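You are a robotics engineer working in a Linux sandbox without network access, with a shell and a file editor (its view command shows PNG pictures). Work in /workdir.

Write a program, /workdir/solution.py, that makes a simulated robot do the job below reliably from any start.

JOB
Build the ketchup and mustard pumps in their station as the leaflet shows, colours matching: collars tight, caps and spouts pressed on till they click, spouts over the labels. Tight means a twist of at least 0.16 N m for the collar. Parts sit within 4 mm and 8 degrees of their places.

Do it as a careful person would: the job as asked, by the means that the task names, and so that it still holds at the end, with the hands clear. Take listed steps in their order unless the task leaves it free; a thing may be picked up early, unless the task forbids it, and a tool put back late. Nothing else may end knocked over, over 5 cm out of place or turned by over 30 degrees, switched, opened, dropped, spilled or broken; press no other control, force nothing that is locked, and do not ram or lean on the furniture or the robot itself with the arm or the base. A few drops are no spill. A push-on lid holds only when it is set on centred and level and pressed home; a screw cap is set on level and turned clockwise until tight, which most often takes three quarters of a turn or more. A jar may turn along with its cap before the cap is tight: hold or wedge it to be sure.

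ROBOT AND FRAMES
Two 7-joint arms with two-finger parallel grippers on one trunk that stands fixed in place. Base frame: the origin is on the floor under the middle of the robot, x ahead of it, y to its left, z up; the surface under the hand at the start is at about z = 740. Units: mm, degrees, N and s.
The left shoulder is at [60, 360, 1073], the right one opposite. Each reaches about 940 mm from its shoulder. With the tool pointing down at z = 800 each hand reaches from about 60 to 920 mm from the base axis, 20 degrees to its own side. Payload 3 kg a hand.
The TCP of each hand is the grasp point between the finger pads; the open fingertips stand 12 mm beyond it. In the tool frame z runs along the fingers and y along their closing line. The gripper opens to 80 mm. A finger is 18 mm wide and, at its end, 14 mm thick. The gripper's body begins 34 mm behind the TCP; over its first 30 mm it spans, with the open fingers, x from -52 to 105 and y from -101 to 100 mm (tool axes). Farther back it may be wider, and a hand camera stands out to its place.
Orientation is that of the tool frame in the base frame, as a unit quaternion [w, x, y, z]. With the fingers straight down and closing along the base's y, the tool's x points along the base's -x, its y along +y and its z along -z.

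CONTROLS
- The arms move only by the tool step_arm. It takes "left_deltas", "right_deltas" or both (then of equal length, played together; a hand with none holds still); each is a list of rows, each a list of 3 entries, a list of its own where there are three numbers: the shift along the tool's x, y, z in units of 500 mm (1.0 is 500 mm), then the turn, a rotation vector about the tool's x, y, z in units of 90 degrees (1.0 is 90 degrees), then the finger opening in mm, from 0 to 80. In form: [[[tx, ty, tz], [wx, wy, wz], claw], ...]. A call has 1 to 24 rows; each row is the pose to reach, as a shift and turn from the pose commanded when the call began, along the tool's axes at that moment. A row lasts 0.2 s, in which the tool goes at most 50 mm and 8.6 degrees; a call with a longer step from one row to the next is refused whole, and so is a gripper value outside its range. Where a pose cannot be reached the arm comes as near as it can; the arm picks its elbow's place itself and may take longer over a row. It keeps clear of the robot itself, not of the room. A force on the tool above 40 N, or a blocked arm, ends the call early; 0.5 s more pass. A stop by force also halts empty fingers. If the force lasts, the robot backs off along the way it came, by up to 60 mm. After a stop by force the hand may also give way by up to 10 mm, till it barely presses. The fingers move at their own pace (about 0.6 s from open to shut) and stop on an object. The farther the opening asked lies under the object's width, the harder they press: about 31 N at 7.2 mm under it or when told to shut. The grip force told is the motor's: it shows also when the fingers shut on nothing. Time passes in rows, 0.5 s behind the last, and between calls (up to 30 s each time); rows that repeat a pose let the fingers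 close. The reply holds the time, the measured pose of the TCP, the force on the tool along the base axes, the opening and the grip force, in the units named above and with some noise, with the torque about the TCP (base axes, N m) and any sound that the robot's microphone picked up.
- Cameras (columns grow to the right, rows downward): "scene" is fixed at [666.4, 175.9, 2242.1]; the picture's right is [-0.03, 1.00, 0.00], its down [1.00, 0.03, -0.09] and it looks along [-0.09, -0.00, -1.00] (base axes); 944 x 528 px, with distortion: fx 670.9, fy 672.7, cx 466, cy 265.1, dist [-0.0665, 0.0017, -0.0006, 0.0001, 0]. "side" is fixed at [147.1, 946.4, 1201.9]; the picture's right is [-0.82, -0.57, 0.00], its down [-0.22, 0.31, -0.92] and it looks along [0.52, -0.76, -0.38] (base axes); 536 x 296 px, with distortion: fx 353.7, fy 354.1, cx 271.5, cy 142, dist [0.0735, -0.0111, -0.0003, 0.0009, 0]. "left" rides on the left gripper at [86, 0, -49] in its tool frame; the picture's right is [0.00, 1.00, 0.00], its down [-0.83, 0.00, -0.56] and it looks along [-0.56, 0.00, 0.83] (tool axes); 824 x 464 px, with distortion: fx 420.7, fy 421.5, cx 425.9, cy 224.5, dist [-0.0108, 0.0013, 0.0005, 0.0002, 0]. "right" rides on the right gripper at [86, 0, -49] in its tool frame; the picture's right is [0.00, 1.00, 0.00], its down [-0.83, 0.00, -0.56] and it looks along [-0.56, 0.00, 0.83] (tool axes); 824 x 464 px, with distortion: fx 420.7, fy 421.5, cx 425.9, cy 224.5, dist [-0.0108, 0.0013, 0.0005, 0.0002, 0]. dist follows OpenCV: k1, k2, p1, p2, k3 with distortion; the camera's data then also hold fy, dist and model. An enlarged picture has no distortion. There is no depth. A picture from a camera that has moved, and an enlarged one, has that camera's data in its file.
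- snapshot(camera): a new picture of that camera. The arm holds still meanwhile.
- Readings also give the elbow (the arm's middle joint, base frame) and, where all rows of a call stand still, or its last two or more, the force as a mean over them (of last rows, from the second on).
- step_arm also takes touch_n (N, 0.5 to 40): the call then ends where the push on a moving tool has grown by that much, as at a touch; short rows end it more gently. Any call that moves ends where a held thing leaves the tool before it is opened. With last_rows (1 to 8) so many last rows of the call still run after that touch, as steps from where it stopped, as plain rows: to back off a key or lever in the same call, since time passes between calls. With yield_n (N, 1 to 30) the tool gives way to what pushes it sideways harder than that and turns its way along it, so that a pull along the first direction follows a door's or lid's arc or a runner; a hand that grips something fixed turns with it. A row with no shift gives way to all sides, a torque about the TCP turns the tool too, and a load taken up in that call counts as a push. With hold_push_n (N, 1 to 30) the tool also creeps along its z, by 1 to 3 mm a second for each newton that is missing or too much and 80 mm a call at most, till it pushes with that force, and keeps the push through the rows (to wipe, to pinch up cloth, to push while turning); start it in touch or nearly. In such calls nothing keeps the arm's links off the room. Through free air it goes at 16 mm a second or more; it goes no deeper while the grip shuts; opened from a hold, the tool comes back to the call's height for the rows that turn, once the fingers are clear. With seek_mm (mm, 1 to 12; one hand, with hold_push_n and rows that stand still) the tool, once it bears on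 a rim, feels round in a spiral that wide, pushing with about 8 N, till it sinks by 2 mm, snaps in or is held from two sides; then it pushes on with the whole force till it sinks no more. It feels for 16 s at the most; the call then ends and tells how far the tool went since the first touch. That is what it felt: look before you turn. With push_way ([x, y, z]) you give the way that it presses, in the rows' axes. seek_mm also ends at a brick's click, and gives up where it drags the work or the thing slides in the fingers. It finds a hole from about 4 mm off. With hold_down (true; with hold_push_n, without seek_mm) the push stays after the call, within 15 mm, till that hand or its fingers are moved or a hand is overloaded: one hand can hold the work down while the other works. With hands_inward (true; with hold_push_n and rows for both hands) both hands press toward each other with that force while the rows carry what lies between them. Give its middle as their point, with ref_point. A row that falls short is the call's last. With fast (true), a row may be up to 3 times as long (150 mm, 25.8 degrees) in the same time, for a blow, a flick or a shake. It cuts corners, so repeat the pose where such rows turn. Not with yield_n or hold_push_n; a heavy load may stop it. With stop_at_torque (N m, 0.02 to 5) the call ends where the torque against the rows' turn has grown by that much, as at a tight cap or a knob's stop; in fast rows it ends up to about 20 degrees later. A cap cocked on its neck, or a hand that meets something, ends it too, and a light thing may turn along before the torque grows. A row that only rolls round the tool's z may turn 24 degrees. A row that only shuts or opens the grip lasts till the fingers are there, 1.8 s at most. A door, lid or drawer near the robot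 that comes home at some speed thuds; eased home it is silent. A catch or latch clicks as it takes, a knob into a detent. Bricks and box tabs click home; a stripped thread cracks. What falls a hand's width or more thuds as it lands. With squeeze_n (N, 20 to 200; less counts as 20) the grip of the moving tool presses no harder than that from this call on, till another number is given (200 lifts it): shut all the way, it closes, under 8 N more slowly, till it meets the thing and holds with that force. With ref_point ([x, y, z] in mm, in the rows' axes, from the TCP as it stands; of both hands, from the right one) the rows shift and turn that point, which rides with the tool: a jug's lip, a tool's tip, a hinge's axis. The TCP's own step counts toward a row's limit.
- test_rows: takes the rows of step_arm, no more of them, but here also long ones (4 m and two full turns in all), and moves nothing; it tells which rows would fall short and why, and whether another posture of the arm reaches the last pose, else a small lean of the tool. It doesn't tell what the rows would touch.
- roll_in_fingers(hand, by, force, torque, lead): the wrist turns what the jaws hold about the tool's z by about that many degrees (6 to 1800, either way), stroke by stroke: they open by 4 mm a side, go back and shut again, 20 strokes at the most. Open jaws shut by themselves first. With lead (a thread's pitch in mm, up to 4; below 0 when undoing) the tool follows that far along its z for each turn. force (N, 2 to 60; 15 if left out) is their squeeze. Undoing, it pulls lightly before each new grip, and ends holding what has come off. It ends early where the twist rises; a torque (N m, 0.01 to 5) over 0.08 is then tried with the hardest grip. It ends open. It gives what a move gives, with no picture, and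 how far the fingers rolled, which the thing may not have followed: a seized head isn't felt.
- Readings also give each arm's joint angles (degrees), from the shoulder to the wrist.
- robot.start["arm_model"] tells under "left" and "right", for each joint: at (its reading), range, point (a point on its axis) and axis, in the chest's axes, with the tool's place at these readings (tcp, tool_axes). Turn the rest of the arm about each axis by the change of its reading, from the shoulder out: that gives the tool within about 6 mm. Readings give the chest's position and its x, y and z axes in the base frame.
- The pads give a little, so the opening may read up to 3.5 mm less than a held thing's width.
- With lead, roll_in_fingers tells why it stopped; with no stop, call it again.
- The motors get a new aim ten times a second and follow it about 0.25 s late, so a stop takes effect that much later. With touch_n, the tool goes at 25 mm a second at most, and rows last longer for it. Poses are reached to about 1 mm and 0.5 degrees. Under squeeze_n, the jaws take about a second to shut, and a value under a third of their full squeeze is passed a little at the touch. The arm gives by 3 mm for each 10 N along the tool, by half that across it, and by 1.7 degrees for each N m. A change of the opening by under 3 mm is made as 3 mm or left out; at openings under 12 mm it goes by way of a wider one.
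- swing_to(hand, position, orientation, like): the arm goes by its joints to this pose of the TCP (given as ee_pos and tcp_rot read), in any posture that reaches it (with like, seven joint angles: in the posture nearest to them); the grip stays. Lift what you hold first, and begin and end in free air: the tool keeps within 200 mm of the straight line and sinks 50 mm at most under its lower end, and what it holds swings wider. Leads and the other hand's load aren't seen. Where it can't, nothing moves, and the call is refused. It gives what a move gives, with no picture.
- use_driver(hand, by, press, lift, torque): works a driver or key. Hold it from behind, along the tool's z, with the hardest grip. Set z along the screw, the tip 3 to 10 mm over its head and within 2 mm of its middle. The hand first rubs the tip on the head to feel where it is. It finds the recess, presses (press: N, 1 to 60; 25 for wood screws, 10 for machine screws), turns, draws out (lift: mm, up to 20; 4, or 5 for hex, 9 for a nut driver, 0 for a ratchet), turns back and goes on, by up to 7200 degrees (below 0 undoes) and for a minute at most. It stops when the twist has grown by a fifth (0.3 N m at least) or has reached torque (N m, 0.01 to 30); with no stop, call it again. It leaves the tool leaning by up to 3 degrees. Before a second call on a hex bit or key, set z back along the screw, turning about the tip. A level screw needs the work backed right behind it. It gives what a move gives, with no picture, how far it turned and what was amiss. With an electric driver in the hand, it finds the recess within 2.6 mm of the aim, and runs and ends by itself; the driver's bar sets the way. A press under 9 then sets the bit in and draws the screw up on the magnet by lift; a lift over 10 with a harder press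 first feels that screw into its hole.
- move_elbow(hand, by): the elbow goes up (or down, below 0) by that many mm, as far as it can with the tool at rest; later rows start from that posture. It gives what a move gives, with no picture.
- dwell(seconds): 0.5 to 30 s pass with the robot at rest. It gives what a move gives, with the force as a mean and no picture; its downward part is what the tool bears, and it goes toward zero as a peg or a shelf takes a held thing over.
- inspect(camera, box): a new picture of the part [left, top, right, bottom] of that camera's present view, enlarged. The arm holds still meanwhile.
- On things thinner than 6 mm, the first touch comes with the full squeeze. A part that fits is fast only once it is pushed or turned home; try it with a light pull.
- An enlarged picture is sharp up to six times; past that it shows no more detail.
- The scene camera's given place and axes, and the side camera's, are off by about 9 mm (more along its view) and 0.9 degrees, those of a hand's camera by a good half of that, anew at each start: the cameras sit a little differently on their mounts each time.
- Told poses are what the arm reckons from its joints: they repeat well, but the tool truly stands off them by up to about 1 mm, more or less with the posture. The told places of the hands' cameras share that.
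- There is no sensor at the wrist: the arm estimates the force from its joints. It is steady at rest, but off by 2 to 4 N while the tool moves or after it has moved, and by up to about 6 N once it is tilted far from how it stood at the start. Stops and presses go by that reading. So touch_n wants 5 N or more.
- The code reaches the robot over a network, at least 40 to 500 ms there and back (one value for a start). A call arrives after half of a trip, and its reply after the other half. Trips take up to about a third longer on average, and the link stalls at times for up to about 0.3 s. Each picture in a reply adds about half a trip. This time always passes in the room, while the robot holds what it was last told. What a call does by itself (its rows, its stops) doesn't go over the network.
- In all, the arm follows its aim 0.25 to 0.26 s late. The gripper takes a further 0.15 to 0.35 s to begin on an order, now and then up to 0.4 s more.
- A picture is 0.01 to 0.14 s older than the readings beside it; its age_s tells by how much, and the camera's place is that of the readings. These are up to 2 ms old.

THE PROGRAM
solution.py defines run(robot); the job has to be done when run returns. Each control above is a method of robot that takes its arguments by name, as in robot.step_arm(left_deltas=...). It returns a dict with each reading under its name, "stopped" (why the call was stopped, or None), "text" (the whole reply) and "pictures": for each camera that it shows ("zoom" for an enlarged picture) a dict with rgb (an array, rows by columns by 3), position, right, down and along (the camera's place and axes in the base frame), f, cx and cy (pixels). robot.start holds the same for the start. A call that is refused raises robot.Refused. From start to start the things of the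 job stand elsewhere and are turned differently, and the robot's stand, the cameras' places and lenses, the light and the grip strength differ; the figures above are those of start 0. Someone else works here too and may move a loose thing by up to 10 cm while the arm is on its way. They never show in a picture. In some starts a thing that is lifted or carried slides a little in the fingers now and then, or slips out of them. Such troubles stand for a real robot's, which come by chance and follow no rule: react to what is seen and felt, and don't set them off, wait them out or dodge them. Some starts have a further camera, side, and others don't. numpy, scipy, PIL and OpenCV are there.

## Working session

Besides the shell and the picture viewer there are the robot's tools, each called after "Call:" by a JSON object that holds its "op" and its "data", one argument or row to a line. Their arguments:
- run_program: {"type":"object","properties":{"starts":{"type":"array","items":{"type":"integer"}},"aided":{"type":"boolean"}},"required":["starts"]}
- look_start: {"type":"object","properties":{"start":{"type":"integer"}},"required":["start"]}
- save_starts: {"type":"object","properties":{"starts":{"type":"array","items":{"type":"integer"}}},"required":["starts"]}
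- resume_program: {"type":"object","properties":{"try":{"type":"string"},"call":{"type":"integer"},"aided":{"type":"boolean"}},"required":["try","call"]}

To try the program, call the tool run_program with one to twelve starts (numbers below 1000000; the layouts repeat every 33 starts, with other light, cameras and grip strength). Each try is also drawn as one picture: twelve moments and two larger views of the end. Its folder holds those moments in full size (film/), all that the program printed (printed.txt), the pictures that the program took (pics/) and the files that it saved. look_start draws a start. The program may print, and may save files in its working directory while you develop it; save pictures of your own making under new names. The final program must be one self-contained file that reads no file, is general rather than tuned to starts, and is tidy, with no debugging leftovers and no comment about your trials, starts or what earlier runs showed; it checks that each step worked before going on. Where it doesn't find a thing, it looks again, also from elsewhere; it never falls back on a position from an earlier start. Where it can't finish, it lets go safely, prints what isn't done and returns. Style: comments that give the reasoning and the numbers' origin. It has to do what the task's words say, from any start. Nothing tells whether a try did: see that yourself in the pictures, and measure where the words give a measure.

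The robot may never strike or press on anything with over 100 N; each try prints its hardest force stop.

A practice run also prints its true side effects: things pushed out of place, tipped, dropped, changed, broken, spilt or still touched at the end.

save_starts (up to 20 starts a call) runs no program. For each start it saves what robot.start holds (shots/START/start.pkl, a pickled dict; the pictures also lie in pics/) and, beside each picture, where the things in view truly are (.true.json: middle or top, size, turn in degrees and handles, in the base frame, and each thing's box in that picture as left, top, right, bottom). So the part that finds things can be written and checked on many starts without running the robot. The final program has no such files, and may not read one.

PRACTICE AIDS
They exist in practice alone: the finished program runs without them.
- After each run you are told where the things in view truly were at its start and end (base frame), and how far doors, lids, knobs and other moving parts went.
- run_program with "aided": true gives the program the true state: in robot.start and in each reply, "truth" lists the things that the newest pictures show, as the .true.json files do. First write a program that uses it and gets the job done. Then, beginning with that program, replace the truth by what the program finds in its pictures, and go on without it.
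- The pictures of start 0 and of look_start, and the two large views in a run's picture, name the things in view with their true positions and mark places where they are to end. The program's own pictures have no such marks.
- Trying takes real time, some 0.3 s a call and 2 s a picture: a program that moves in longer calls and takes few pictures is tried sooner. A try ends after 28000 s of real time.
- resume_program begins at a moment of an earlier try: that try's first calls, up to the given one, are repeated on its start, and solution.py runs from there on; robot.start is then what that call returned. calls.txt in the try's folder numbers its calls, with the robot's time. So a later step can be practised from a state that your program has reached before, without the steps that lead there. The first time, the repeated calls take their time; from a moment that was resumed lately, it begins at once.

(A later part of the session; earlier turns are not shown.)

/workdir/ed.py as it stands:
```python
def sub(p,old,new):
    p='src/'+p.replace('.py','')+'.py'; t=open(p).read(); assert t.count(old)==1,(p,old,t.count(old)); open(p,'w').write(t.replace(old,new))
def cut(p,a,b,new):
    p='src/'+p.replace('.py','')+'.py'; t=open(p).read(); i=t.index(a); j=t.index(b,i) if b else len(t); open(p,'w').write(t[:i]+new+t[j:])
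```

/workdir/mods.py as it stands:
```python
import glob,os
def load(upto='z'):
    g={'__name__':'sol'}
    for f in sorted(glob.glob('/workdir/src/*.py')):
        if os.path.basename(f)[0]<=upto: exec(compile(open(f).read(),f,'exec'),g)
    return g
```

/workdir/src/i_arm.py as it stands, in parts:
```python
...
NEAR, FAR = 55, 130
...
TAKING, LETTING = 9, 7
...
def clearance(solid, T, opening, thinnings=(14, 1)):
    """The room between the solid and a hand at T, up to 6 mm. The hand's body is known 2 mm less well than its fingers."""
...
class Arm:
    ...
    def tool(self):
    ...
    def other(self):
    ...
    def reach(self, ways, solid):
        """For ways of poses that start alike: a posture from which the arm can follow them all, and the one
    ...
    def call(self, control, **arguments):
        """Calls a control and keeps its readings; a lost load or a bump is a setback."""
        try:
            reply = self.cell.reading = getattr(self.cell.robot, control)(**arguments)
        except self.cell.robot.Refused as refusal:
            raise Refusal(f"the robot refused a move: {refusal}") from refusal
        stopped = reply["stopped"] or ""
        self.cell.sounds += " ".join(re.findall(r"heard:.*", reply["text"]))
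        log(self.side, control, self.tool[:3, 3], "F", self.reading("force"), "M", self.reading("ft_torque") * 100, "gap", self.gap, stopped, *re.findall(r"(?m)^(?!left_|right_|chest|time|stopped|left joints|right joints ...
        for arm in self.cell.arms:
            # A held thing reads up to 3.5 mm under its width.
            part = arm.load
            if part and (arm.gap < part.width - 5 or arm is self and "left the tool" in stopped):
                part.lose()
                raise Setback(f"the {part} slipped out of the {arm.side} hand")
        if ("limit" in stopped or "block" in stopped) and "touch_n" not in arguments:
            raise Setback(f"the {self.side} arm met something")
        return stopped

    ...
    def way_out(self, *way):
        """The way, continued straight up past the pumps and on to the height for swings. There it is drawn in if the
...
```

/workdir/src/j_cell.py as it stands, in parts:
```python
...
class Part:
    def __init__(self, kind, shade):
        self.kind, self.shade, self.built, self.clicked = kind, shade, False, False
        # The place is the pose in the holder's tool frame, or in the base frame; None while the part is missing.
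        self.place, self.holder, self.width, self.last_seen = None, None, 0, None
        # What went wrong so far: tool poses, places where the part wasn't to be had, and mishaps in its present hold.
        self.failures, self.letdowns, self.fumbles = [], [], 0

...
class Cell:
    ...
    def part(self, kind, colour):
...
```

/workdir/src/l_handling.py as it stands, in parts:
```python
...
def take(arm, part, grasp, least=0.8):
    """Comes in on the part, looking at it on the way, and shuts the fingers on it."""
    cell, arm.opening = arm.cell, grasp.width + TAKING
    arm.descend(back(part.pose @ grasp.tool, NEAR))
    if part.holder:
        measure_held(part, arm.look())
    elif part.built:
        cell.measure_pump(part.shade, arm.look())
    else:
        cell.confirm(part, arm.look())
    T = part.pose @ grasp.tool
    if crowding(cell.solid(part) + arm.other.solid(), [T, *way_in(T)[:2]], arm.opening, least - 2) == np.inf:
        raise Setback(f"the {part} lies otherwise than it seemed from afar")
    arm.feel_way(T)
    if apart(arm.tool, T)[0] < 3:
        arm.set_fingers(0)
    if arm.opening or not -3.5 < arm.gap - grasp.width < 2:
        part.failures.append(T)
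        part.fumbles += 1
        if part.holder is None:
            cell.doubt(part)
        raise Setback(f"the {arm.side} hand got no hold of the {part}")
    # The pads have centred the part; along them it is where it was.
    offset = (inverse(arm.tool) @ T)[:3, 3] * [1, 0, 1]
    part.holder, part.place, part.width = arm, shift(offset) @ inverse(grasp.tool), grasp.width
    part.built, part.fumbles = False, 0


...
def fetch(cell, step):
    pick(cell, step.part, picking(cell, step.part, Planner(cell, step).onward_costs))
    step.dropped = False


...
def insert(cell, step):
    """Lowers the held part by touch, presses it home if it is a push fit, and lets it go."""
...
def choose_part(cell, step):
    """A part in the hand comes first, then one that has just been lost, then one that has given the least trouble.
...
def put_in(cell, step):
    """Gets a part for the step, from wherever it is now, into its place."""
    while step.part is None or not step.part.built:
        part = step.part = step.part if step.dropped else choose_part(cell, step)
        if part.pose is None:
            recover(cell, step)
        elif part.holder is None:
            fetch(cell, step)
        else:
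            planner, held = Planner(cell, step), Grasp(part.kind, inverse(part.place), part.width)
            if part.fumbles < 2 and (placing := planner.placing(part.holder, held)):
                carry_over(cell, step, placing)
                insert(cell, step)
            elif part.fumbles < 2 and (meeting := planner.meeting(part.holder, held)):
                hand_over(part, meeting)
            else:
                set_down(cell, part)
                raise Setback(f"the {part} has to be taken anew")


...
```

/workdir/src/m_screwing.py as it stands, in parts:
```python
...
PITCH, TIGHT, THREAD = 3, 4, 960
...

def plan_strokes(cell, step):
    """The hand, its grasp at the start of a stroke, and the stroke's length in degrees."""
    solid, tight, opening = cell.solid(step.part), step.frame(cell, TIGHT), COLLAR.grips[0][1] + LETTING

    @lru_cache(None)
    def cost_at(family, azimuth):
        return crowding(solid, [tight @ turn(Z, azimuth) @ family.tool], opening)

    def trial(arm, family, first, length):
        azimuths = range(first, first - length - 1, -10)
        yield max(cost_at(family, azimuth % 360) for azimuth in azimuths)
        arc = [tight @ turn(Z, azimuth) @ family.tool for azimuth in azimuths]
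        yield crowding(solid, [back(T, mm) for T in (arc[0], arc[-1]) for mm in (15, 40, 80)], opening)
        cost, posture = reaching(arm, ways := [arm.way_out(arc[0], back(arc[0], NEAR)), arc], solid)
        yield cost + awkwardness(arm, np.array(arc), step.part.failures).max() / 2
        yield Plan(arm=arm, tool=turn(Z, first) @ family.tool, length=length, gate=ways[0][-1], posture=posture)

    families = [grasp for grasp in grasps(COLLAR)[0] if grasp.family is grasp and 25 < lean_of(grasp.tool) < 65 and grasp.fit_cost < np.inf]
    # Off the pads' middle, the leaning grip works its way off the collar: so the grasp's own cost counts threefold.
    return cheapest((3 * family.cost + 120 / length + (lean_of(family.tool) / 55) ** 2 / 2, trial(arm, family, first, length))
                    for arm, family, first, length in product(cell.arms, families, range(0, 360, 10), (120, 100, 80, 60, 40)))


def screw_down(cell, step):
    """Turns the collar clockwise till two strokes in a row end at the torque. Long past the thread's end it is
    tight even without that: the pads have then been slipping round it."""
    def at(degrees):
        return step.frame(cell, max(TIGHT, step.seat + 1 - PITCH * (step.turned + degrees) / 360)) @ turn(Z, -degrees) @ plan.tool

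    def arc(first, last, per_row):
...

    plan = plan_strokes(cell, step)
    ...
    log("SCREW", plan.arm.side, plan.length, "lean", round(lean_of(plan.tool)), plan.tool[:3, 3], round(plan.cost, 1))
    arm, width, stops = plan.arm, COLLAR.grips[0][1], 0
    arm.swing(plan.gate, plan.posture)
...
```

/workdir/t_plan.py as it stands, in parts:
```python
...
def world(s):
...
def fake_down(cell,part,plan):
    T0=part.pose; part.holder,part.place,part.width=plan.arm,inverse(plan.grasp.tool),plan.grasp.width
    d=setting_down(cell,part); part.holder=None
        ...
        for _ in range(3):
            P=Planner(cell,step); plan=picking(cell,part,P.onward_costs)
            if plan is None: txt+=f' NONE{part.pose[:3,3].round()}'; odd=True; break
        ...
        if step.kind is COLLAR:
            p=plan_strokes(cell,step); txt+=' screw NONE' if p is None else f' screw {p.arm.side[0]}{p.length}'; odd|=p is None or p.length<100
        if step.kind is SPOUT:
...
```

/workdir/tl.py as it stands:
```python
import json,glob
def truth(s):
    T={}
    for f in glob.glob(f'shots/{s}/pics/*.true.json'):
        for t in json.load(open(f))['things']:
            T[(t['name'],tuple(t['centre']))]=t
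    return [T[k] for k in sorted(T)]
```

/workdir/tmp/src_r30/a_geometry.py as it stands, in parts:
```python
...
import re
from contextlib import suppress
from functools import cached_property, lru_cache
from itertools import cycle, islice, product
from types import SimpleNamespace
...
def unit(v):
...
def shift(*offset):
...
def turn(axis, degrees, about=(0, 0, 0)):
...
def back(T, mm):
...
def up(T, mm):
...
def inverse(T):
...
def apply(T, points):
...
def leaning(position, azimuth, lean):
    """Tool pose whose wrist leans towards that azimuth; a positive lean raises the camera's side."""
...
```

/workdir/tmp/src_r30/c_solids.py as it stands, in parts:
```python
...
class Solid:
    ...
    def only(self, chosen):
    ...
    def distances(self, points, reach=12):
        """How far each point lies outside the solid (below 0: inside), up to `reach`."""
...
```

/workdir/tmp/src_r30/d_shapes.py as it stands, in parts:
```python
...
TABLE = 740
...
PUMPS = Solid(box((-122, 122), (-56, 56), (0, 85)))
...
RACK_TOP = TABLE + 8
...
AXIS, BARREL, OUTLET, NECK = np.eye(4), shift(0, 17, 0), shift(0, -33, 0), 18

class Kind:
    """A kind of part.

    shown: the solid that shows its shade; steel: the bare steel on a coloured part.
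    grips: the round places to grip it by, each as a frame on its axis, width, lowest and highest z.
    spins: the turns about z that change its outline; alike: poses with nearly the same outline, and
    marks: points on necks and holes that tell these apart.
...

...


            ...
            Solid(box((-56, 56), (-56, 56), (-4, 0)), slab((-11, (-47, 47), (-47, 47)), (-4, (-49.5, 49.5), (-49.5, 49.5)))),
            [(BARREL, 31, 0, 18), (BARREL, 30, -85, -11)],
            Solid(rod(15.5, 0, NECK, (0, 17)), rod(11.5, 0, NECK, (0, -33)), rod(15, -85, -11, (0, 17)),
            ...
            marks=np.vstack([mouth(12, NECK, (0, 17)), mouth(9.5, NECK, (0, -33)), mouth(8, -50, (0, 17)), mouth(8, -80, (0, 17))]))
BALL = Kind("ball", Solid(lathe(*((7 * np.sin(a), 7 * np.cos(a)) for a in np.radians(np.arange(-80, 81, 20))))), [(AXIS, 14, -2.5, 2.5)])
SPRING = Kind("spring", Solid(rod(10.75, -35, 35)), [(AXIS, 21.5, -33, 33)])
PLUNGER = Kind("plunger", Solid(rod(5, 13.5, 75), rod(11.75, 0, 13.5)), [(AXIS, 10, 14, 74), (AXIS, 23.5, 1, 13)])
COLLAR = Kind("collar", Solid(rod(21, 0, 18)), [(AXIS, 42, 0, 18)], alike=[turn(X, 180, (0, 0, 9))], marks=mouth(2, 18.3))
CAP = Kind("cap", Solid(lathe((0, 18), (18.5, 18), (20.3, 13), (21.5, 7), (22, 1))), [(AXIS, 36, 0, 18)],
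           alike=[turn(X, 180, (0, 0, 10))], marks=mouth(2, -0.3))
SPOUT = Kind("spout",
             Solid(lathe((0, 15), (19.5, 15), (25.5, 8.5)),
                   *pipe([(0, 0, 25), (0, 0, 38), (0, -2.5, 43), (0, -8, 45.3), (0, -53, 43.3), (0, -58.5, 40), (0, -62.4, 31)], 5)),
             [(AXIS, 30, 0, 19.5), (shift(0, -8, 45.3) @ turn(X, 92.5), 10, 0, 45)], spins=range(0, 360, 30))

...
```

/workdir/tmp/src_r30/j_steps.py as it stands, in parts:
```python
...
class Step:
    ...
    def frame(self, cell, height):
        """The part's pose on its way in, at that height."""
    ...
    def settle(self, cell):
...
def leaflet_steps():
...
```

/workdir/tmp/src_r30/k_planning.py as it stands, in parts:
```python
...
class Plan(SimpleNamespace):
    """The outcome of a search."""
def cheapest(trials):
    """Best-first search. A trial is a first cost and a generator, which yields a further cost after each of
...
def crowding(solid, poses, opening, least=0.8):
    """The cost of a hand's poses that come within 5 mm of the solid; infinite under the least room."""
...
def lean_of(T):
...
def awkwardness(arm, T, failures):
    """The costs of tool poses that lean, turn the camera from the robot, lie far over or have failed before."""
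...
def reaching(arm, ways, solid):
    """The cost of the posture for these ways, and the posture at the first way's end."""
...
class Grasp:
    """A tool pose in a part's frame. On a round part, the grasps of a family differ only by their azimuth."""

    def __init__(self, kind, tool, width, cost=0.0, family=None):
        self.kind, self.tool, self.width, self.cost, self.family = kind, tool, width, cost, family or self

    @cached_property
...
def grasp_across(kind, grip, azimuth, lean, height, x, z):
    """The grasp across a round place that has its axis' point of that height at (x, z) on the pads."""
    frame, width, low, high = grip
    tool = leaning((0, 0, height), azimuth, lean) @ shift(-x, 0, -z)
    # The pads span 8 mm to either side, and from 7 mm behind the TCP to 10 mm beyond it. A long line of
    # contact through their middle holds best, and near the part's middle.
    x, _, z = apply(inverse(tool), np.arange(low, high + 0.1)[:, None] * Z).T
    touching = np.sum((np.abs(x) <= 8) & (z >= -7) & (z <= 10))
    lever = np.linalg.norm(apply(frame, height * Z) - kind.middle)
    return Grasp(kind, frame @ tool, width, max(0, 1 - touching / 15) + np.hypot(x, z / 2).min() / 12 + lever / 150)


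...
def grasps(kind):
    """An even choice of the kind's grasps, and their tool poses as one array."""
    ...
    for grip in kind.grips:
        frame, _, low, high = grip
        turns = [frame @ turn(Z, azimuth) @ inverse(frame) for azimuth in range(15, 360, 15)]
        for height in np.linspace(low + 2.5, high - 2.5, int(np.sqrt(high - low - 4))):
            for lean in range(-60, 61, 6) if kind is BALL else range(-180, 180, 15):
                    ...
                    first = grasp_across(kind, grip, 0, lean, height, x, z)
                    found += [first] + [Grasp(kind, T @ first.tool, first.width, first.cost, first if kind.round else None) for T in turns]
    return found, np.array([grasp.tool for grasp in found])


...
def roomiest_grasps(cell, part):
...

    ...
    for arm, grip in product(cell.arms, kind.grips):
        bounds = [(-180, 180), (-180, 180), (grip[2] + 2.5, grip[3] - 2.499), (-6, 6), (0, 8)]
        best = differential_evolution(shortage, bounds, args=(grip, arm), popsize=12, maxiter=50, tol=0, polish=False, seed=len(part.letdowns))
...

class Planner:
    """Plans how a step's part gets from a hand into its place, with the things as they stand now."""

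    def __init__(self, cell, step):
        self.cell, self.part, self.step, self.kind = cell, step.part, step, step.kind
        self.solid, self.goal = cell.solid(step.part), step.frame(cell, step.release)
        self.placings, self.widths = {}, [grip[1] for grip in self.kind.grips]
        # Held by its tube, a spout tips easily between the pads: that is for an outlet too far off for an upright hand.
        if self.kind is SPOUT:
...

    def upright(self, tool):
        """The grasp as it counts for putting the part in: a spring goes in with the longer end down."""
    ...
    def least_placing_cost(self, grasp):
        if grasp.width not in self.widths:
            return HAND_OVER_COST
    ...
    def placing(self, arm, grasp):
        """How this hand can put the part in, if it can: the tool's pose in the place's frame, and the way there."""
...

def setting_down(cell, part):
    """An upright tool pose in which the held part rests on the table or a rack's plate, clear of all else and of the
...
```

```bash
cd /workdir && python - <<'E'
from ed import *
sub('a_geometry','from contextlib import suppress\n','from contextlib import suppress\nfrom dataclasses import dataclass\n')
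sub('d_shapes','''class Kind:
''','''@dataclass(eq=False)
class Grip:
    """A round place to grip a part by: a frame on its axis, its width, and its lowest and highest z."""
    frame: np.ndarray
    width: float
    low: float
    high: float


class Kind:
''')
sub('d_shapes','''    grips: the round places to grip it by, each as a frame on its axis, width, lowest and highest z.
''','')
sub('d_shapes','[(BARREL, 31, 0, 18), (BARREL, 30, -85, -11)]','[Grip(BARREL, 31, 0, 18), Grip(BARREL, 30, -85, -11)]')
sub('d_shapes','[(AXIS, 14, -2.5, 2.5)]','[Grip(AXIS, 14, -2.5, 2.5)]')
sub('d_shapes','[(AXIS, 21.5, -33, 33)]','[Grip(AXIS, 21.5, -33, 33)]')
sub('d_shapes','[(AXIS, 10, 14, 74), (AXIS, 23.5, 1, 13)]','[Grip(AXIS, 10, 14, 74), Grip(AXIS, 23.5, 1, 13)]')
sub('d_shapes','[(AXIS, 42, 0, 18)]','[Grip(AXIS, 42, 0, 18)]')
sub('d_shapes','[(AXIS, 36, 0, 18)]','[Grip(AXIS, 36, 0, 18)]')
sub('d_shapes','[(AXIS, 30, 0, 19.5), (shift(0, -8, 45.3) @ turn(X, 92.5), 10, 0, 45)], spins=range(0, 360, 30))','[Grip(AXIS, 30, 0, 19.5), Grip(AXIS, 10, 28, 42), Grip(shift(0, -8, 45.3) @ turn(X, 92.5), 10, 0, 45)],\n             spins=range(0, 360, 30))')
sub('i_arm','part.width - 5','part.grip.width - 5')
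sub('j_cell','self.place, self.holder, self.width, self.last_seen = None, None, 0, None','self.place = self.holder = self.grip = self.last_seen = None')
sub('k_planning','''    def __init__(self, kind, tool, width, cost=0.0, family=None):
        self.kind, self.tool, self.width, self.cost, self.family = kind, tool, width, cost, family or self
''','''    def __init__(self, kind, grip, tool, cost=0.0, family=None):
        self.kind, self.grip, self.width, self.tool, self.cost, self.family = kind, grip, grip.width, tool, cost, family or self
''')
sub('k_planning','''    frame, width, low, high = grip
''','')
sub('k_planning','np.arange(low, high + 0.1)','np.arange(grip.low, grip.high + 0.1)')
sub('k_planning','apply(frame, height * Z)','apply(grip.frame, height * Z)')
sub('k_planning','Grasp(kind, frame @ tool, width, max(0','Grasp(kind, grip, grip.frame @ tool, max(0')
sub('k_planning','''        frame, _, low, high = grip
        turns = [frame @ turn(Z, azimuth) @ inverse(frame) for azimuth in range(15, 360, 15)]
        for height in np.linspace(low + 2.5, high - 2.5, int(np.sqrt(high - low - 4))):''','''        turns = [grip.frame @ turn(Z, azimuth) @ inverse(grip.frame) for azimuth in range(15, 360, 15)]
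        for height in np.linspace(grip.low + 2.5, grip.high - 2.5, int(np.sqrt(grip.high - grip.low - 4))):''')
sub('k_planning','Grasp(kind, T @ first.tool, first.width, first.cost,','Grasp(kind, grip, T @ first.tool, first.cost,')
sub('k_planning','(grip[2] + 2.5, grip[3] - 2.499)','(grip.low + 2.5, grip.high - 2.499)')
cut('k_planning','class Planner:','    def upright','''class Planner:
    """Plans how a step's part gets into its place from a hand on one of these grips, with the things as they stand now."""

    def __init__(self, cell, step, grips):
        self.cell, self.part, self.step, self.kind, self.grips = cell, step.part, step, step.kind, grips
        self.solid, self.goal, self.placings = cell.solid(step.part), step.frame(cell, step.release), {}

''')
sub('k_planning','if grasp.width not in self.widths:','if grasp.grip not in self.grips:')
cut('k_planning','def setting_down',None,'''def planner_for(cell, step):
    """Held by its tube, a spout tips easily between the pads: its later grips are for an outlet that is out of the first one's reach."""
    for grip in SPOUT.grips if step.kind is SPOUT else []:
        planner = Planner(cell, step, [grip])
        if any(planner.placing(arm, grasp) for grasp in planner.placeable for arm in cell.arms):
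            return planner
    return Planner(cell, step, step.kind.grips)


def setting_down(cell, part):
    """An upright tool pose in which the held part rests on the table or a rack's plate, clear of all else and of the
    pumps to come; best where it stays in easy reach, and the other hand can take it in the same way."""
    def trial(T):
        below, toppled = apply(T, skin) * [1, 1, 0], apply(T, fallen) * [1, 1, 0]
        floor = RACK_TOP if solid.distances(below + (TABLE + 4) * Z).max() < 0 else TABLE
        T, rooms = up(T, floor), [things[floor].distances(points + (floor + 2) * Z, 60).min() for points in (below, toppled)]
        yield sum(4 * (1 - room / 60) ** 2 for room in rooms) + max(0, toppled[:, 0].max() - 820) / 10 if rooms[0] > 5 else np.inf
        yield crowding(solid, [up(T, mm) for mm in (6, 40, 80)], part.grip.width + LETTING) + awkwardness(arm, T, part.failures)
        cost, posture = reaching(arm, ways := [arm.way_out(T)], solid)
        yield cost
        yield min(3, *(reaching(arm.other, [arm.other.way_out(T @ turn(Z, half))], solid)[0] for half in (0, 180)))
        yield Plan(tool=T, gate=ways[0][-1], posture=posture)

    arm, skin = part.holder, apply(part.place, part.kind.skin)
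    # What is let go on a point topples towards its middle, and then reaches as far as it was high.
    foot = skin[skin[:, 2].argmax()]
    fallen = skin + (foot[2] - skin[:, 2:]) * unit((apply(part.place, part.kind.middle) - foot) * [1, 1, 0])
    solid = cell.solid(part) + PUMPS.at(cell.station)
    things = {floor: solid.only(solid.high[:, 2] > floor + 1) for floor in (TABLE, RACK_TOP)}
    return cheapest((np.hypot(x - 570, y + 50 * arm.outward) / 250 + abs(azimuth) / 500, trial(leaning((x, y, max(foot[2], 12)), azimuth, 0)))
                    for x, y, azimuth in product(np.arange(cell.low[0] + 80, 850, 30), np.arange(cell.low[1] + 90, cell.high[1] - 90, 30), range(-135, 181, 45)))
''')
sub('l_handling','part.holder, part.place, part.width = arm, shift(offset) @ inverse(grasp.tool), grasp.width','part.holder, part.place, part.grip = arm, shift(offset) @ inverse(grasp.tool), grasp.grip')
sub('l_handling','Planner(cell, step).onward_costs','planner_for(cell, step).onward_costs')
sub('l_handling','Planner(cell, step), Grasp(part.kind, inverse(part.place), part.width)','planner_for(cell, step), Grasp(part.kind, part.grip, inverse(part.place))')
sub('m_screwing','COLLAR.grips[0][1] + LETTING','COLLAR.grips[0].width + LETTING')
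sub('m_screwing','COLLAR.grips[0][1], 0','COLLAR.grips[0].width, 0')
E
sed -i 's/part.holder,part.place,part.width=plan.arm,inverse(plan.grasp.tool),plan.grasp.width/part.holder,part.place,part.grip=plan.arm,inverse(plan.grasp.tool),plan.grasp.grip/; s/Planner(cell,step)/planner_for(cell,step)/g; s/screw {p.arm.side\[0\]}{p.length}/screw {p.arm.side[0]}{p.length} l{lean_of(p.tool):.0f}/; s/odd|=p is None or p.length<100/odd|=p is None or p.length<60 or lean_of(p.tool)<40/' t_plan.py
cat sv.py | head -50; grep -n "width" dev.py; nproc; free -g
```

```text
import mods,dev,numpy as np,cv2,pickle,time,sys
from mont import mont
import tl
G=mods.load(); globals().update({k:v for k,v in G.items() if not k.startswith('__')})
np.set_printoptions(precision=1,suppress=True,linewidth=170); cv2.setNumThreads(1)
def toolof(r,h): return pose(Rotation.from_quat(np.roll(r[h+'_tcp_rot'],-1)).as_matrix(),r[h+'_ee_pos'])
def folder(s):
    import glob; return [f for f in sorted(glob.glob(f'runs/*_start{s}')) if f.split('/')[1][:3] in SURVEYS][-1]
SURVEYS=['024','025']
def views(s,cal=True):
    rec=dev.records(folder(s)); cell=Cell(SimpleNamespace(start=rec[0][2])); out=[]; A={a.side:a for a in cell.arms}
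    if cal:
        for a,c in zip(cell.arms,pickle.load(open(f'tmp/cal{s}.pkl','rb'))): a.camera,a.offsets=c
    for n,k,r in rec:
        if isinstance(r,str): continue
        if 'left_ee_pos' in r: cell.reading=r
        if n=='snapshot' and k['camera']!='scene':
            a=A[k['camera']]; out.append(View(dev.unpack(r)['pictures'][a.side],a,fingers(a.gap).at(a.tool)))
    return out
def bgr(v): return v.rgb[...,::-1].copy()
def ortho(v,z,x=(380,1100),y=(-760,860),res=2,img=None):
    H=v.P@np.array([[0,res,x[0]],[res,0,y[0]],[0,0,z],[0,0,1]])
    return cv2.warpPerspective(bgr(v) if img is None else img,H,(int((y[1]-y[0])/res),int((x[1]-x[0])/res)),flags=cv2.INTER_LINEAR|cv2.WARP_INVERSE_MAP)
def overlay(v,kind,T,shade=None,size=110,zoom=2,known=Solid()):
    pts,_=outline(v,kind.shown.at(T),1.5); c=v.project(apply(T,kind.shown.skin(5).mean(0)))[0]
    ext=max(np.ptp(v.project(pts)[0],axis=0).max()*1.25,40) if len(pts) else 60; k=size*zoom/ext
    M=np.array([[k,0,size*zoom/2-k*c[0]],[0,k,size*zoom/2-k*c[1]]])
    src=bgr(v) if shade is None else cv2.cvtColor(v.shade(shade,T[:3,3]),cv2.COLOR_GRAY2BGR)
    im=cv2.warpAffine(src,M,(size*zoom,)*2,flags=cv2.INTER_CUBIC)
    if len(pts):
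        hid=known.hides(v.eye,pts,-0.5)|v.hands.hides(v.eye,pts,1.5)
        for p,h in zip(v.project(pts)[0]@M[:,:2].T+M[:,2],hid): cv2.circle(im,(int(p[0]*8),int(p[1]*8)),6,(255,0,255) if h else (0,255,0),-1,cv2.LINE_AA,3)
    return im
def seeing(V,c,b=20): return sorted([v for v in V if v.covers(v.project(c)[0],b) and not v.hands.hides(v.eye,c[None],5)[0]],key=lambda v:v.project(c)[1])
def run_views(f):
    """all views of a run by call number, each with .truth (newest) and .reading"""
    rec=dev.records(f); cell=Cell(SimpleNamespace(start=rec[0][2])); out={}; A={a.side:a for a in cell.arms}; tr=[]
    for a,c in zip(cell.arms,pickle.load(open(f+'/cal.pkl','rb'))): a.camera,a.offsets=c
    for i,(n,k,r) in enumerate(rec):
        if isinstance(r,str): continue
        if 'left_ee_pos' in r: cell.reading=r
        if n=='snapshot' and k['camera']!='scene':
            a=A[k['camera']]; v=out[i]=View(dev.unpack(r)['pictures'][a.side],a,fingers(a.gap).at(a.tool)+a.other.solid()); v.truth=r.get('truth',[]); v.reading=cell.reading
    return out
def crop(v,c,half=16,n=128):
    p,d=v.project(np.array(c,float)); k=n/(2*half*v.K[0,0]/d); M=np.array([[k,0,n/2-k*p[0]],[0,k,n/2-k*p[1]]])
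    return cv2.warpAffine(bgr(v),M,(n,n),flags=cv2.INTER_CUBIC),M
def dots(im,M,v,pts,col=(0,255,0)):
    for p in v.project(pts)[0]@M[:,:2].T+M[:,2]: cv2.circle(im,(int(p[0]*8),int(p[1]*8)),6,col,-1,cv2.LINE_AA,3)
    return im
77:    np.set_printoptions(precision=1,suppress=True,linewidth=170); g['log']=log; g['truth']=truth; g["print"]=both
88:      arms=[(a.camera,a.offsets,a.opening) for a in c.arms],parts=[(p.place,None if p.holder is None else c.arms.index(p.holder),p.width,p.built,p.clicked) for p in P],
109:    for p,(place,h,p.width,p.built,p.clicked) in zip(cell.parts,S['parts']): p.place,p.holder=place,None if h is None else cell.arms[h]
2
               total        used        free      shared  buff/cache   available
Mem:               3           0           3           0           0           3
Swap:              0           0           0
```

```bash
cd /workdir && sed -n 80,125p dev.py
```

```text
    g['Cell']=lambda r:LIVE.setdefault('cell',C(r)); g['leaflet_steps']=steps
    try: main(Recorder(robot))
    except BaseException: log(traceback.format_exc()); raise
    finally:
        unlock(); import resource; log('real %.0f s, cpu %.0f s, rss %d MB'%(time.time()-t0,time.process_time(),resource.getrusage(0).ru_maxrss/1024))
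def state(c,steps):
    P=c.parts
    return dict(reading={k:v for k,v in c.reading.items() if k not in('pictures','truth','text')},room=c.room.pieces,shades=list(c.room.shades),station=c.station,low=c.low,high=c.high,
      arms=[(a.camera,a.offsets,a.opening) for a in c.arms],parts=[(p.place,None if p.holder is None else c.arms.index(p.holder),p.width,p.built,p.clicked) for p in P],
      steps=[(None if t.part is None else P.index(t.part),t.turned) for t in steps])
def states(folder):
    """state after call k (as it was when call k+1 began)"""
    out={}; room=None
    with open(folder+'/states.pkl','rb') as f:
        while True:
            try: k,S=pickle.load(f)
            except (EOFError,pickle.UnpicklingError): return out
            room=S['room']=S['room'] or room; out[k]=S
def restore(g,robot,S=None):
    """cell and steps from a state; without one, from the tmp/state*.pkl that is nearest to robot.start"""
    import glob
    from types import SimpleNamespace
    if S is None:
        def off(S): return sum(np.abs(np.subtract(S['reading'][k],robot.start[k])).sum() for k in('left_ee_pos','right_ee_pos','time'))
        S=min((pickle.load(open(p,'rb')) for p in glob.glob('/workdir/tmp/state*.pkl')),key=off)
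    cell=g['Cell'](SimpleNamespace(start=S['start'])); cell.reading=S['reading'] if robot is None or 'left_ee_pos' not in robot.start else robot.start
    if robot is not None: cell.robot=robot
    cell.room=g['Solid'](*S['room'],shades=S['shades']); cell.station,cell.low,cell.high=S['station'],S['low'],S['high']
    for a,v in zip(cell.arms,S['arms']): a.camera,a.offsets,a.opening=v
    for p,(place,h,p.width,p.built,p.clicked) in zip(cell.parts,S['parts']): p.place,p.holder=place,None if h is None else cell.arms[h]
    steps=g['leaflet_steps']()
    for t,(k,t.turned) in zip(steps,S['steps']): t.part=None if k is None else cell.parts[k]
    return cell,steps
def state_at(folder,k):
    with open(folder+'/rec.pkl','rb') as f: start=pickle.load(f)[2]
    return dict(states(folder)[k],start={n:v for n,v in start.items() if n!='pictures'})
```

```bash
cd /workdir && python - <<'E'
t=open('dev.py').read()
t=t.replace("c.arms.index(p.holder),p.width,p.built","c.arms.index(p.holder),0 if p.grip is None else -1-p.kind.grips.index(p.grip),p.built")
t=t.replace("for p,(place,h,p.width,p.built,p.clicked) in zip(cell.parts,S['parts']): p.place,p.holder=place,None if h is None else cell.arms[h]",
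"for p,(place,h,w,p.built,p.clicked) in zip(cell.parts,S['parts']): p.place,p.holder,p.grip=place,None if h is None else cell.arms[h],None if w==0 else p.kind.grips[-1-w] if w<0 else [q for q in p.kind.grips if q.width==w][-1]")
open('dev.py','w').write(t)
E
(python t_plan.py 23 7 9 3 > tmp/p1.txt 2>&1 &) ; timeout 560 python t_plan.py 12 8 14 22 > tmp/p2.txt 2>&1; cat tmp/p1.txt tmp/p2.txt
```

```text
23 hem [] t2 | bod r3>60 c2.9 | col r0>0 c1.3 screw r40 l45 | spo l8>H>15 c6.1 press r15 [-0.  -3.4 43.7]
7 hem ['steel spring'] t2 | CLEAR steel spring before red pump's body l>down[522.  32.]c1.7 | bod r31>H>0 c7.1 t8 | col l0>0 c0.9 screw l40 l45 t9 | col r0>0 c1.0 screw r80 l30 t9
9 hem ['red spout'] t1 | CLEAR red spout before red pump's body l!>down[ 552. -228.]c3.4 | bod r26>H>0 c6.6 | col l0>0 c0.9 screw l40 l45 | col r0>0 c1.2 screw l80 l30 t8
3 hem [] t2 | col l0>0 c1.0 screw l40 l45 | col r15>15 c1.4 screw l80 l30 t8 | spo l33>down[ 602. -196.]c4.7 r15>H>15 c6.5 t11 press l0 [ 0.  0. 21.]
12 hem ['steel spring'] t4 | CLEAR steel spring before red pump's body r>down[526. 130.]c1.4 | bod l15>H>15 c6.5 t15 | col l16>0 c1.1 screw l40 l45 t9 | col r0>0 c1.0 screw r80 l30 t8
8 hem ['steel ball', 'yellow collar'] t1 | CLEAR yellow collar before red pump's body l>down[ 602. -140.]c1.4 | bod l30>75 c4.4 | CLEAR steel ball before yellow pump's body l!>down[ 572. -230.]c1.5 | spo l8>down[ 572. -170.]c2.0 r23>H>0 c6.3 t18 press l0 [ 0.  0. 21.]
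14 hem ['steel spring', 'red cap'] t4 | CLEAR steel spring before red pump's body l>down[572. -16.]c0.8 | CLEAR red cap before red pump's body l>down[ 602. -196.]c2.0 | col l15>15 c1.4 screw l40 l45 t9 | spo l6>down[572.  14.]c0.5 r6>H>0 c6.3 t28 press l0 [ 0.  0. 21.] | spo r27>H>0 c7.5 press l0 [ 0.  0. 21.]
22 hem [] t1 | col l0>0 c1.0 screw l40 l45 | col r0>0 c1.0 screw r80 l30 t9
```

```bash
cd /workdir && cat > tmp/c1.py <<'E'
import sys; sys.path.insert(0,'.')
from t_plan import *
cell=world(22)
for step in leaflet_steps():
    step.part=choose_part(cell,step); step.settle(cell)
    if step.kind is COLLAR: break
solid,tight=cell.solid(step.part),step.frame(cell,TIGHT)
own=sum((p.kind.solid.at(p.pose) for p in cell.parts if p.built and p.shade=='red' and p is not step.part),Solid())
g=COLLAR.grips[0]
for lean in (25,30,35,40,45,50):
  res=[]
  for h in (5,7,9,11,13,15.5):
    for x in (-5.5,-3,0,3,5.5):
      for z in (0,2,4,6,7.5):
        for s in (1,-1):
            G=grasp_across(COLLAR,g,0,s*lean,h,x,z)
            r=[clearance(own,tight@turn(Z,a)@G.tool,49) for a in range(0,360,30)]
            if max(r)>0.8 and G.fit_cost<np.inf: res.append((round(G.cost,2),s,h,x,z,round(max(r),1),sum(np.array(r)>0.8)))
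  print(lean,[tuple(float(v) for v in r) for r in sorted(res)[:5]])
for gr in grasps(COLLAR)[0]:
    if gr.family is gr and 25<lean_of(gr.tool)<65 and gr.fit_cost<np.inf:
        r=[clearance(own,tight@turn(Z,a)@gr.tool,49) for a in range(0,360,30)]
        if max(r)>.8: print(round(lean_of(gr.tool)),gr.tool[:3,3],round(gr.cost,2),np.array(r))
E
python tmp/c1.py
```

```text
25 []
30 [(0.84, 1.0, 11.0, 5.5, 6.0, 1.3, 8.0), (0.85, 1.0, 13.0, 5.5, 6.0, 1.3, 8.0), (1.0, 1.0, 9.0, 5.5, 7.5, 1.9, 8.0), (1.0, 1.0, 15.5, 5.5, 6.0, 1.3, 8.0), (1.02, 1.0, 11.0, 5.5, 7.5, 2.1, 8.0)]
35 [(0.27, 1.0, 7.0, 0.0, 7.5, 1.3, 8.0), (0.29, 1.0, 11.0, 3.0, 4.0, 1.6, 8.0), (0.31, 1.0, 15.5, 5.5, 0.0, 1.4, 8.0), (0.39, 1.0, 9.0, 0.0, 7.5, 1.3, 8.0), (0.44, 1.0, 13.0, 3.0, 4.0, 1.7, 8.0)]
40 [(0.05, 1.0, 7.0, -5.5, 7.5, 0.9, 7.0), (0.06, 1.0, 5.0, -5.5, 7.5, 0.9, 7.0), (0.09, 1.0, 9.0, -3.0, 6.0, 1.9, 8.0), (0.09, 1.0, 11.0, 0.0, 2.0, 1.6, 7.0), (0.1, 1.0, 13.0, 0.0, 2.0, 1.6, 9.0)]
45 [(0.03, -1.0, 7.0, 5.5, 6.0, 0.9, 5.0), (0.03, 1.0, 7.0, -5.5, 6.0, 4.0, 5.0), (0.03, 1.0, 13.0, 0.0, 0.0, 2.2, 3.0), (0.04, 1.0, 9.0, -3.0, 2.0, 1.7, 3.0), (0.05, -1.0, 5.0, 5.5, 6.0, 0.8, 4.0)]
50 [(0.02, 1.0, 9.0, -3.0, 2.0, 2.0, 3.0), (0.03, 1.0, 13.0, 0.0, 0.0, 2.4, 3.0), (0.04, -1.0, 7.0, 5.5, 4.0, 1.2, 4.0), (0.04, 1.0, 7.0, -5.5, 4.0, 3.2, 3.0), (0.05, 1.0, 5.0, -5.5, 4.0, 1.2, 3.0)]
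60 [-3.7  0.  11. ] 0.22 [-0.1 -5.6 -4.4 -4.4 -2.2 -4.8 -0.1  1.2  1.2  1.2  1.2  1.2]
45 [ 1.4  0.  11.7] 0.12 [ 0.   0.8  0.8  0.8  0.8  0.8 -0.1 -1.4 -0.9 -6.2 -0.9 -1.3]
60 [ 3.7  0.  11. ] 0.22 [-1.7 -3.2 -1.   1.2 -1.  -3.2 -1.7 -3.1 -4.7 -4.7 -4.7 -2.5]
60 [-3.5  0.  11. ] 0.16 [-0.1 -5.3 -4.5 -4.5 -2.3 -4.5 -0.1  1.2  1.2  1.2  1.2  1.2]
60 [-6.5  0.  12.8] 0.3 [-0.1 -2.9 -2.7 -2.7 -2.7 -3.9 -0.1  3.   3.   3.   3.   3. ]
60 [-3.7  0.  17.5] 0.37 [-0.1 -0.3  2.1  2.1  2.1 -0.5 -0.1  4.6  6.   6.   6.   4.5]
45 [-5.3  0.  14.3] 0.41 [-0.1 -1.5  2.   2.   2.  -1.5 -0.1  2.   2.   2.   2.   2. ]
45 [-1.4  0.  18.2] 0.21 [-0.1  1.8  1.7  1.8  1.8  1.7  0.   1.8  1.7  1.8  1.8  1.7]
30 [ 8.5  0.  12.7] 1.0 [-0.   1.9  1.9  1.9  1.9  1.9 -0.1 -2.4  1.9  1.9  1.9 -2.4]
45 [ 2.8  0.  11.8] 0.15 [-0.1  1.   1.   1.   1.   1.  -0.1 -2.3 -0.8 -5.1 -0.8 -2.3]
45 [ 5.3  0.  14.3] 0.41 [-0.1  3.5  3.5  3.5  3.5  3.5 -0.1 -1.5  1.7 -2.6  1.7 -1.5]
45 [ 1.4  0.  18.2] 0.21 [ 0.   2.1  4.9  5.   5.   2.1 -0.1  2.4  1.4 -2.6  1.3  2.4]
60 [ 3.5  0.  11. ] 0.16 [-2.  -3.2 -1.3  1.2 -1.3 -3.2 -2.  -2.9 -4.7 -4.7 -4.7 -2.6]
60 [ 6.5  0.  12.8] 0.3 [-0.1 -3.   1.4  3.   1.4 -3.  -0.1 -4.9 -4.6 -3.6 -4.6 -4.9]
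60 [ 3.7  0.  17.5] 0.37 [-0.1 -3.8  1.8  6.   1.8 -3.8 -0.1 -3.8 -3.8 -3.8 -3.8 -3.9]
60 [ 0.   0.  15.5] 0.28 [-0.1 -1.2  0.   0.   0.  -1.2 -0.1  1.1  5.5  5.6  5.6  0.9]
60 [-3.5  0.  17.5] 0.4 [-0.1 -0.2  2.   2.   2.  -0.2 -0.   4.4  6.   6.   6.   4.2]
60 [-6.5  0.  19.2] 0.81 [-0.1  0.2  3.8  3.8  3.8  0.2 -0.1  6.   6.   6.   6.   6. ]
60 [-9.2  0.  14.5] 0.94 [-0.1 -4.2 -1.  -1.  -1.  -2.2 -0.   4.7  4.7  4.7  4.7  4.7]
60 [-3.7  0.  24. ] 1.02 [ 0.1  4.1  1.6  6.   1.6  4.1 -0.1  6.   6.   6.   6.   6. ]
45 [-2.8  0.  18.3] 0.46 [-0.1  2.5  3.1  3.   3.1  2.3 -0.1  2.4  3.1  3.   3.1  2.2]
45 [-5.3  0.  20.8] 0.86 [-0.1  2.3  5.5  5.5  5.4  2.  -0.1  4.7  5.5  5.5  5.4  4.7]
45 [-9.2  0.  16.9] 1.06 [-0.  -1.4  4.6  4.6  4.6 -1.3 -0.1  4.6  4.6  4.6  4.6  4.6]
45 [-1.4  0.  24.7] 0.97 [-0.1  4.2  3.   4.2  3.   4.1  0.   4.2  4.1  4.2  4.2  4.1]
30 [ 8.5  0.  19.2] 1.18 [-0.   2.1  2.   2.   2.1  2.  -0.  -0.4  2.   2.   2.1 -0.5]
45 [ 0.   0.  15.5] 0.14 [-0.  -0.3  3.5  3.6  3.6 -0.3  0.   1.3  0.2 -4.5 -0.   1.3]
45 [ 2.8  0.  18.3] 0.46 [-0.1  2.4  6.   6.   6.   2.2 -0.1  2.5  2.6 -1.9  2.6  2.3]
45 [ 5.3  0.  20.8] 0.86 [-0.1  4.7  6.   6.   6.   4.7 -0.1  2.3  4.7  0.6  4.9  2. ]
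45 [ 1.4  0.  24.7] 0.97 [ 0.   5.   4.9  5.   5.   4.9 -0.1  5.   4.9  1.   5.   4.9]
45 [ 9.2  0.  16.9] 1.06 [-0.1  6.   6.   6.   6.   6.  -0.  -1.4  4.3  1.3  4.3 -1.3]
60 [ 0.   0.  15.5] 0.28 [-2.3 -2.2 -1.4  5.7 -1.4 -2.2 -2.3 -2.2 -2.2 -2.2 -2.2 -2.2]
60 [ 3.5  0.  17.5] 0.4 [-0.  -3.8  1.6  6.   1.6 -3.8 -0.1 -3.8 -3.8 -3.8 -3.8 -3.9]
60 [ 6.5  0.  19.2] 0.81 [-0.1 -2.1  4.2  6.   4.2 -2.4 -0.1 -2.1 -2.1 -2.1 -2.1 -2.4]
60 [ 3.7  0.  24. ] 1.02 [-0.1 -0.9  4.7  6.   4.7 -0.9  0.1 -0.9 -1.3 -6.5 -1.4 -0.9]
60 [ 9.2  0.  14.5] 0.94 [-0.  -3.3  3.7  4.7  3.7 -3.3 -0.1 -3.2 -2.8 -6.6 -2.8 -4.2]
```

```bash
cd /workdir && python - <<'E'
from ed import *
cut('m_screwing','def plan_strokes','def screw_down','''def plan_strokes(cell, step):
    """The hand, its grasp at the start of a stroke, and the stroke's length in degrees."""
    @lru_cache(None)
    def cost_at(grasp, azimuth):
        return crowding(solid, [tight @ turn(Z, azimuth) @ grasp.tool], opening)

    def trial(arm, grasp, first, length):
        azimuths = range(first, first - length - 1, -10)
        yield max(cost_at(grasp, azimuth % 360) for azimuth in azimuths)
        arc = [tight @ turn(Z, azimuth) @ grasp.tool for azimuth in azimuths]
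        yield awkwardness(arm, np.array(arc), step.part.failures).max() / 2
        yield crowding(solid, [back(arc[0], mm) for mm in (15, 40, 80)], opening)
        cost, posture = reaching(arm, ways := [arm.way_out(arc[0], back(arc[0], NEAR)), arc], solid)
        yield cost
        yield Plan(arm=arm, tool=turn(Z, first) @ grasp.tool, length=length, gate=ways[0][-1], posture=posture)

    solid, tight, opening = cell.solid(step.part), step.frame(cell, TIGHT), COLLAR.grips[0].width + LETTING
    # The collar's axis runs through the pads' middle line: from their corners, the grip would work its way off.
    choice = [grasp_across(COLLAR, COLLAR.grips[0], 0, lean, height, 0, z)
              for lean, height, z in product((35, 40, 45, 55, -40, -45, -55), (9, 12, 15), (0, 3, 6))]
    return cheapest((3 * grasp.cost + 120 / length + (lean_of(grasp.tool) / 55) ** 2 / 2, trial(arm, grasp, first, length))
                    for arm, grasp, first, length in product(cell.arms, choice, range(0, 360, 10), (120, 100, 80, 60, 40)))


''')
E
cat > tmp/c2.py <<'E'
import sys; sys.path.insert(0,'.')
from t_plan import *
for s in map(int,sys.argv[1:]):
  cell=world(s); out=[]
  for step in leaflet_steps():
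    step.part=choose_part(cell,step); step.settle(cell)
    if step.kind is COLLAR:
        t=time.time(); p=plan_strokes(cell,step)
        out.append('NONE' if p is None else f'{p.arm.side[0]}{p.length} l{lean_of(p.tool):.0f} r{np.hypot(*p.tool[:2,3]):.1f} z{p.tool[2,3]:.1f} c{p.cost:.1f} t{time.time()-t:.0f}')
  print(s,out,flush=True)
E
(python tmp/c2.py 0 1 2 3 4 5 6 7 8 > tmp/p1.txt 2>&1 &) ; timeout 560 python tmp/c2.py 9 10 11 12 13 14 16 17 22 23 > tmp/p2.txt 2>&1; sleep 5; cat tmp/p1.txt tmp/p2.txt
```

```text
0 ['l80 l45 r0.0 z15.0 c2.5 t4', 'l60 l45 r0.0 z15.0 c3.0 t5']
1 ['l80 l45 r0.0 z15.0 c2.6 t4', 'l60 l45 r0.0 z15.0 c3.0 t5']
2 ['r60 l55 r2.5 z13.7 c3.8 t6', 'l60 l45 r0.0 z15.0 c3.0 t4']
3 ['l80 l40 r1.9 z14.3 c3.1 t3', 'l80 l40 r3.9 z19.6 c4.7 t5']
4 ['l60 l40 r1.9 z14.3 c3.6 t4', 'r80 l40 r3.9 z19.6 c4.8 t5']
5 ['r80 l45 r0.0 z15.0 c2.5 t4', 'l60 l45 r0.0 z15.0 c3.1 t4']
6 ['l80 l40 r1.9 z14.3 c3.1 t4', 'l80 l40 r3.9 z19.6 c4.7 t5']
7 ['l80 l40 r3.9 z19.6 c4.7 t5', 'r100 l40 r3.9 z19.6 c4.8 t4']
8 ['l60 l45 r0.0 z15.0 c3.0 t4', 'l60 l45 r0.0 z15.0 c3.0 t4']
9 ['l60 l40 r3.9 z13.6 c3.6 t5', 'l80 l40 r3.9 z19.6 c4.7 t5']
10 ['r60 l45 r0.0 z15.0 c3.1 t4', 'l60 l45 r0.0 z15.0 c3.0 t5']
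11 ['l80 l45 r0.0 z15.0 c2.5 t4', 'l40 l45 r0.0 z15.0 c4.0 t5']
12 ['l80 l40 r3.9 z19.6 c4.7 t4', 'r80 l40 r3.9 z19.6 c4.7 t4']
13 ['l80 l40 r3.9 z19.6 c4.7 t5', 'l80 l40 r3.9 z19.6 c4.7 t5']
14 ['l40 l45 r2.1 z14.1 c4.9 t5', 'l60 l45 r0.0 z15.0 c3.0 t4']
16 ['l60 l40 r1.9 z14.3 c3.6 t5', 'r80 l40 r3.9 z19.6 c4.7 t5']
17 ['l80 l45 r0.0 z15.0 c2.5 t4', 'l80 l40 r3.9 z19.6 c4.7 t5']
22 ['l80 l40 r3.9 z19.6 c4.7 t5', 'r80 l40 r3.9 z19.6 c4.7 t5']
23 ['r40 l45 r0.0 z15.0 c4.0 t5', 'r60 l45 r0.0 z15.0 c3.0 t4']
```

```bash
cd /workdir && python - <<'E'
from ed import *
sub('m_screwing','(9, 12, 15), (0, 3, 6))]','(9, 12, 15, 18), (0, 3, 6))]')
E
(python tmp/c2.py 0 2 3 4 7 9  > tmp/p1.txt 2>&1 &) ; timeout 560 python tmp/c2.py 11 12 13 14 17 22 23 > tmp/p2.txt 2>&1; sleep 1; cat tmp/p1.txt tmp/p2.txt; cat tmp/s4.py; cat t_world.py
```

```text
0 ['l80 l45 r0.0 z15.0 c2.5 t5', 'l60 l45 r0.0 z15.0 c3.0 t5']
2 ['r60 l55 r2.5 z13.7 c3.8 t6', 'l60 l45 r0.0 z15.0 c3.0 t6']
3 ['l80 l40 r1.9 z14.3 c3.1 t5', 'l120 l40 r1.9 z20.3 c4.1 t6']
4 ['l60 l40 r1.9 z14.3 c3.6 t6', 'r120 l40 r1.9 z20.3 c4.1 t6']
7 ['l120 l40 r1.9 z20.3 c4.1 t6', 'r120 l40 r1.9 z20.3 c4.1 t6']
9 ['l60 l40 r3.9 z13.6 c3.6 t6', 'l100 l40 r1.9 z20.3 c4.1 t6']
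11 ['l80 l45 r0.0 z15.0 c2.5 t5', 'l40 l45 r0.0 z15.0 c4.0 t5']
12 ['l120 l40 r1.9 z20.3 c4.1 t5', 'r100 l40 r1.9 z20.3 c4.2 t6']
13 ['l120 l40 r1.9 z20.3 c4.1 t5', 'l120 l40 r1.9 z20.3 c4.1 t5']
14 ['l80 l40 r1.9 z20.3 c4.3 t5', 'l60 l45 r0.0 z15.0 c3.0 t4']
17 ['l80 l45 r0.0 z15.0 c2.5 t3', 'l120 l40 r1.9 z20.3 c4.1 t7']
22 ['l120 l40 r1.9 z20.3 c4.1 t6', 'r100 l40 r1.9 z20.3 c4.1 t6']
23 ['r40 l45 r0.0 z15.0 c4.0 t6', 'r60 l45 r0.0 z15.0 c3.0 t6']
import sys; sys.path.insert(0,'.'); sys.path.insert(0,'tmp')
from sv import *
from t_plan import world
from t_find import rep
for s in map(int,sys.argv[1:]):
    V=views(s); cell=world(s); out=[]; t=time.time()
    cell.room=Solid(*cell.room.pieces,shades=['steel']+['']*(len(cell.room.pieces)-1))
    cell.parts.append(Part(SPRING,'steel'))
    for p in cell.parts:
        if p.kind is SPRING: p.place=None
    def lg(*a):
        k,T=a[-1]; c=T[:3,3]; tr=min((x for x in tl.truth(s) if x['name']=='spring'),key=lambda x:np.linalg.norm(x['centre']-c))
        out.append(f"{a[-2]} {c-tr['centre']} t{min(angle_between(T[:3,2],Z),angle_between(T[:3,2],-Z)):.0f}/{tr['tilt']};")
    G['truth']=lambda k,T:(k,T); G['log']=lg
    cell.identify(V,cell.low,cell.high); print(s,*out,'%.0fs'%(time.time()-t),flush=True)
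"""survey results of recorded tours -> tmp/world{s}.pkl"""
from sv import *
from t_find import rep
for s in map(int,sys.argv[1:]):
    V=views(s); cell=V[0].arm.cell; out=[]; t=time.time()
    G['calibrate']=lambda *a:None; G['truth']=lambda k,T:(k,T); G['log']=lambda *a:out.append(rep(s,*a[-1],a[-2]))
    cell.survey(V); print(s,*out,'MISSING',*[str(p) for p in cell.parts if p.pose is None],'%.0f'%(time.time()-t))
    pickle.dump((cell.room.pieces,cell.station,[p.pose for p in cell.parts],cell.low,cell.high),open(f'tmp/world{s}.pkl','wb'))
```

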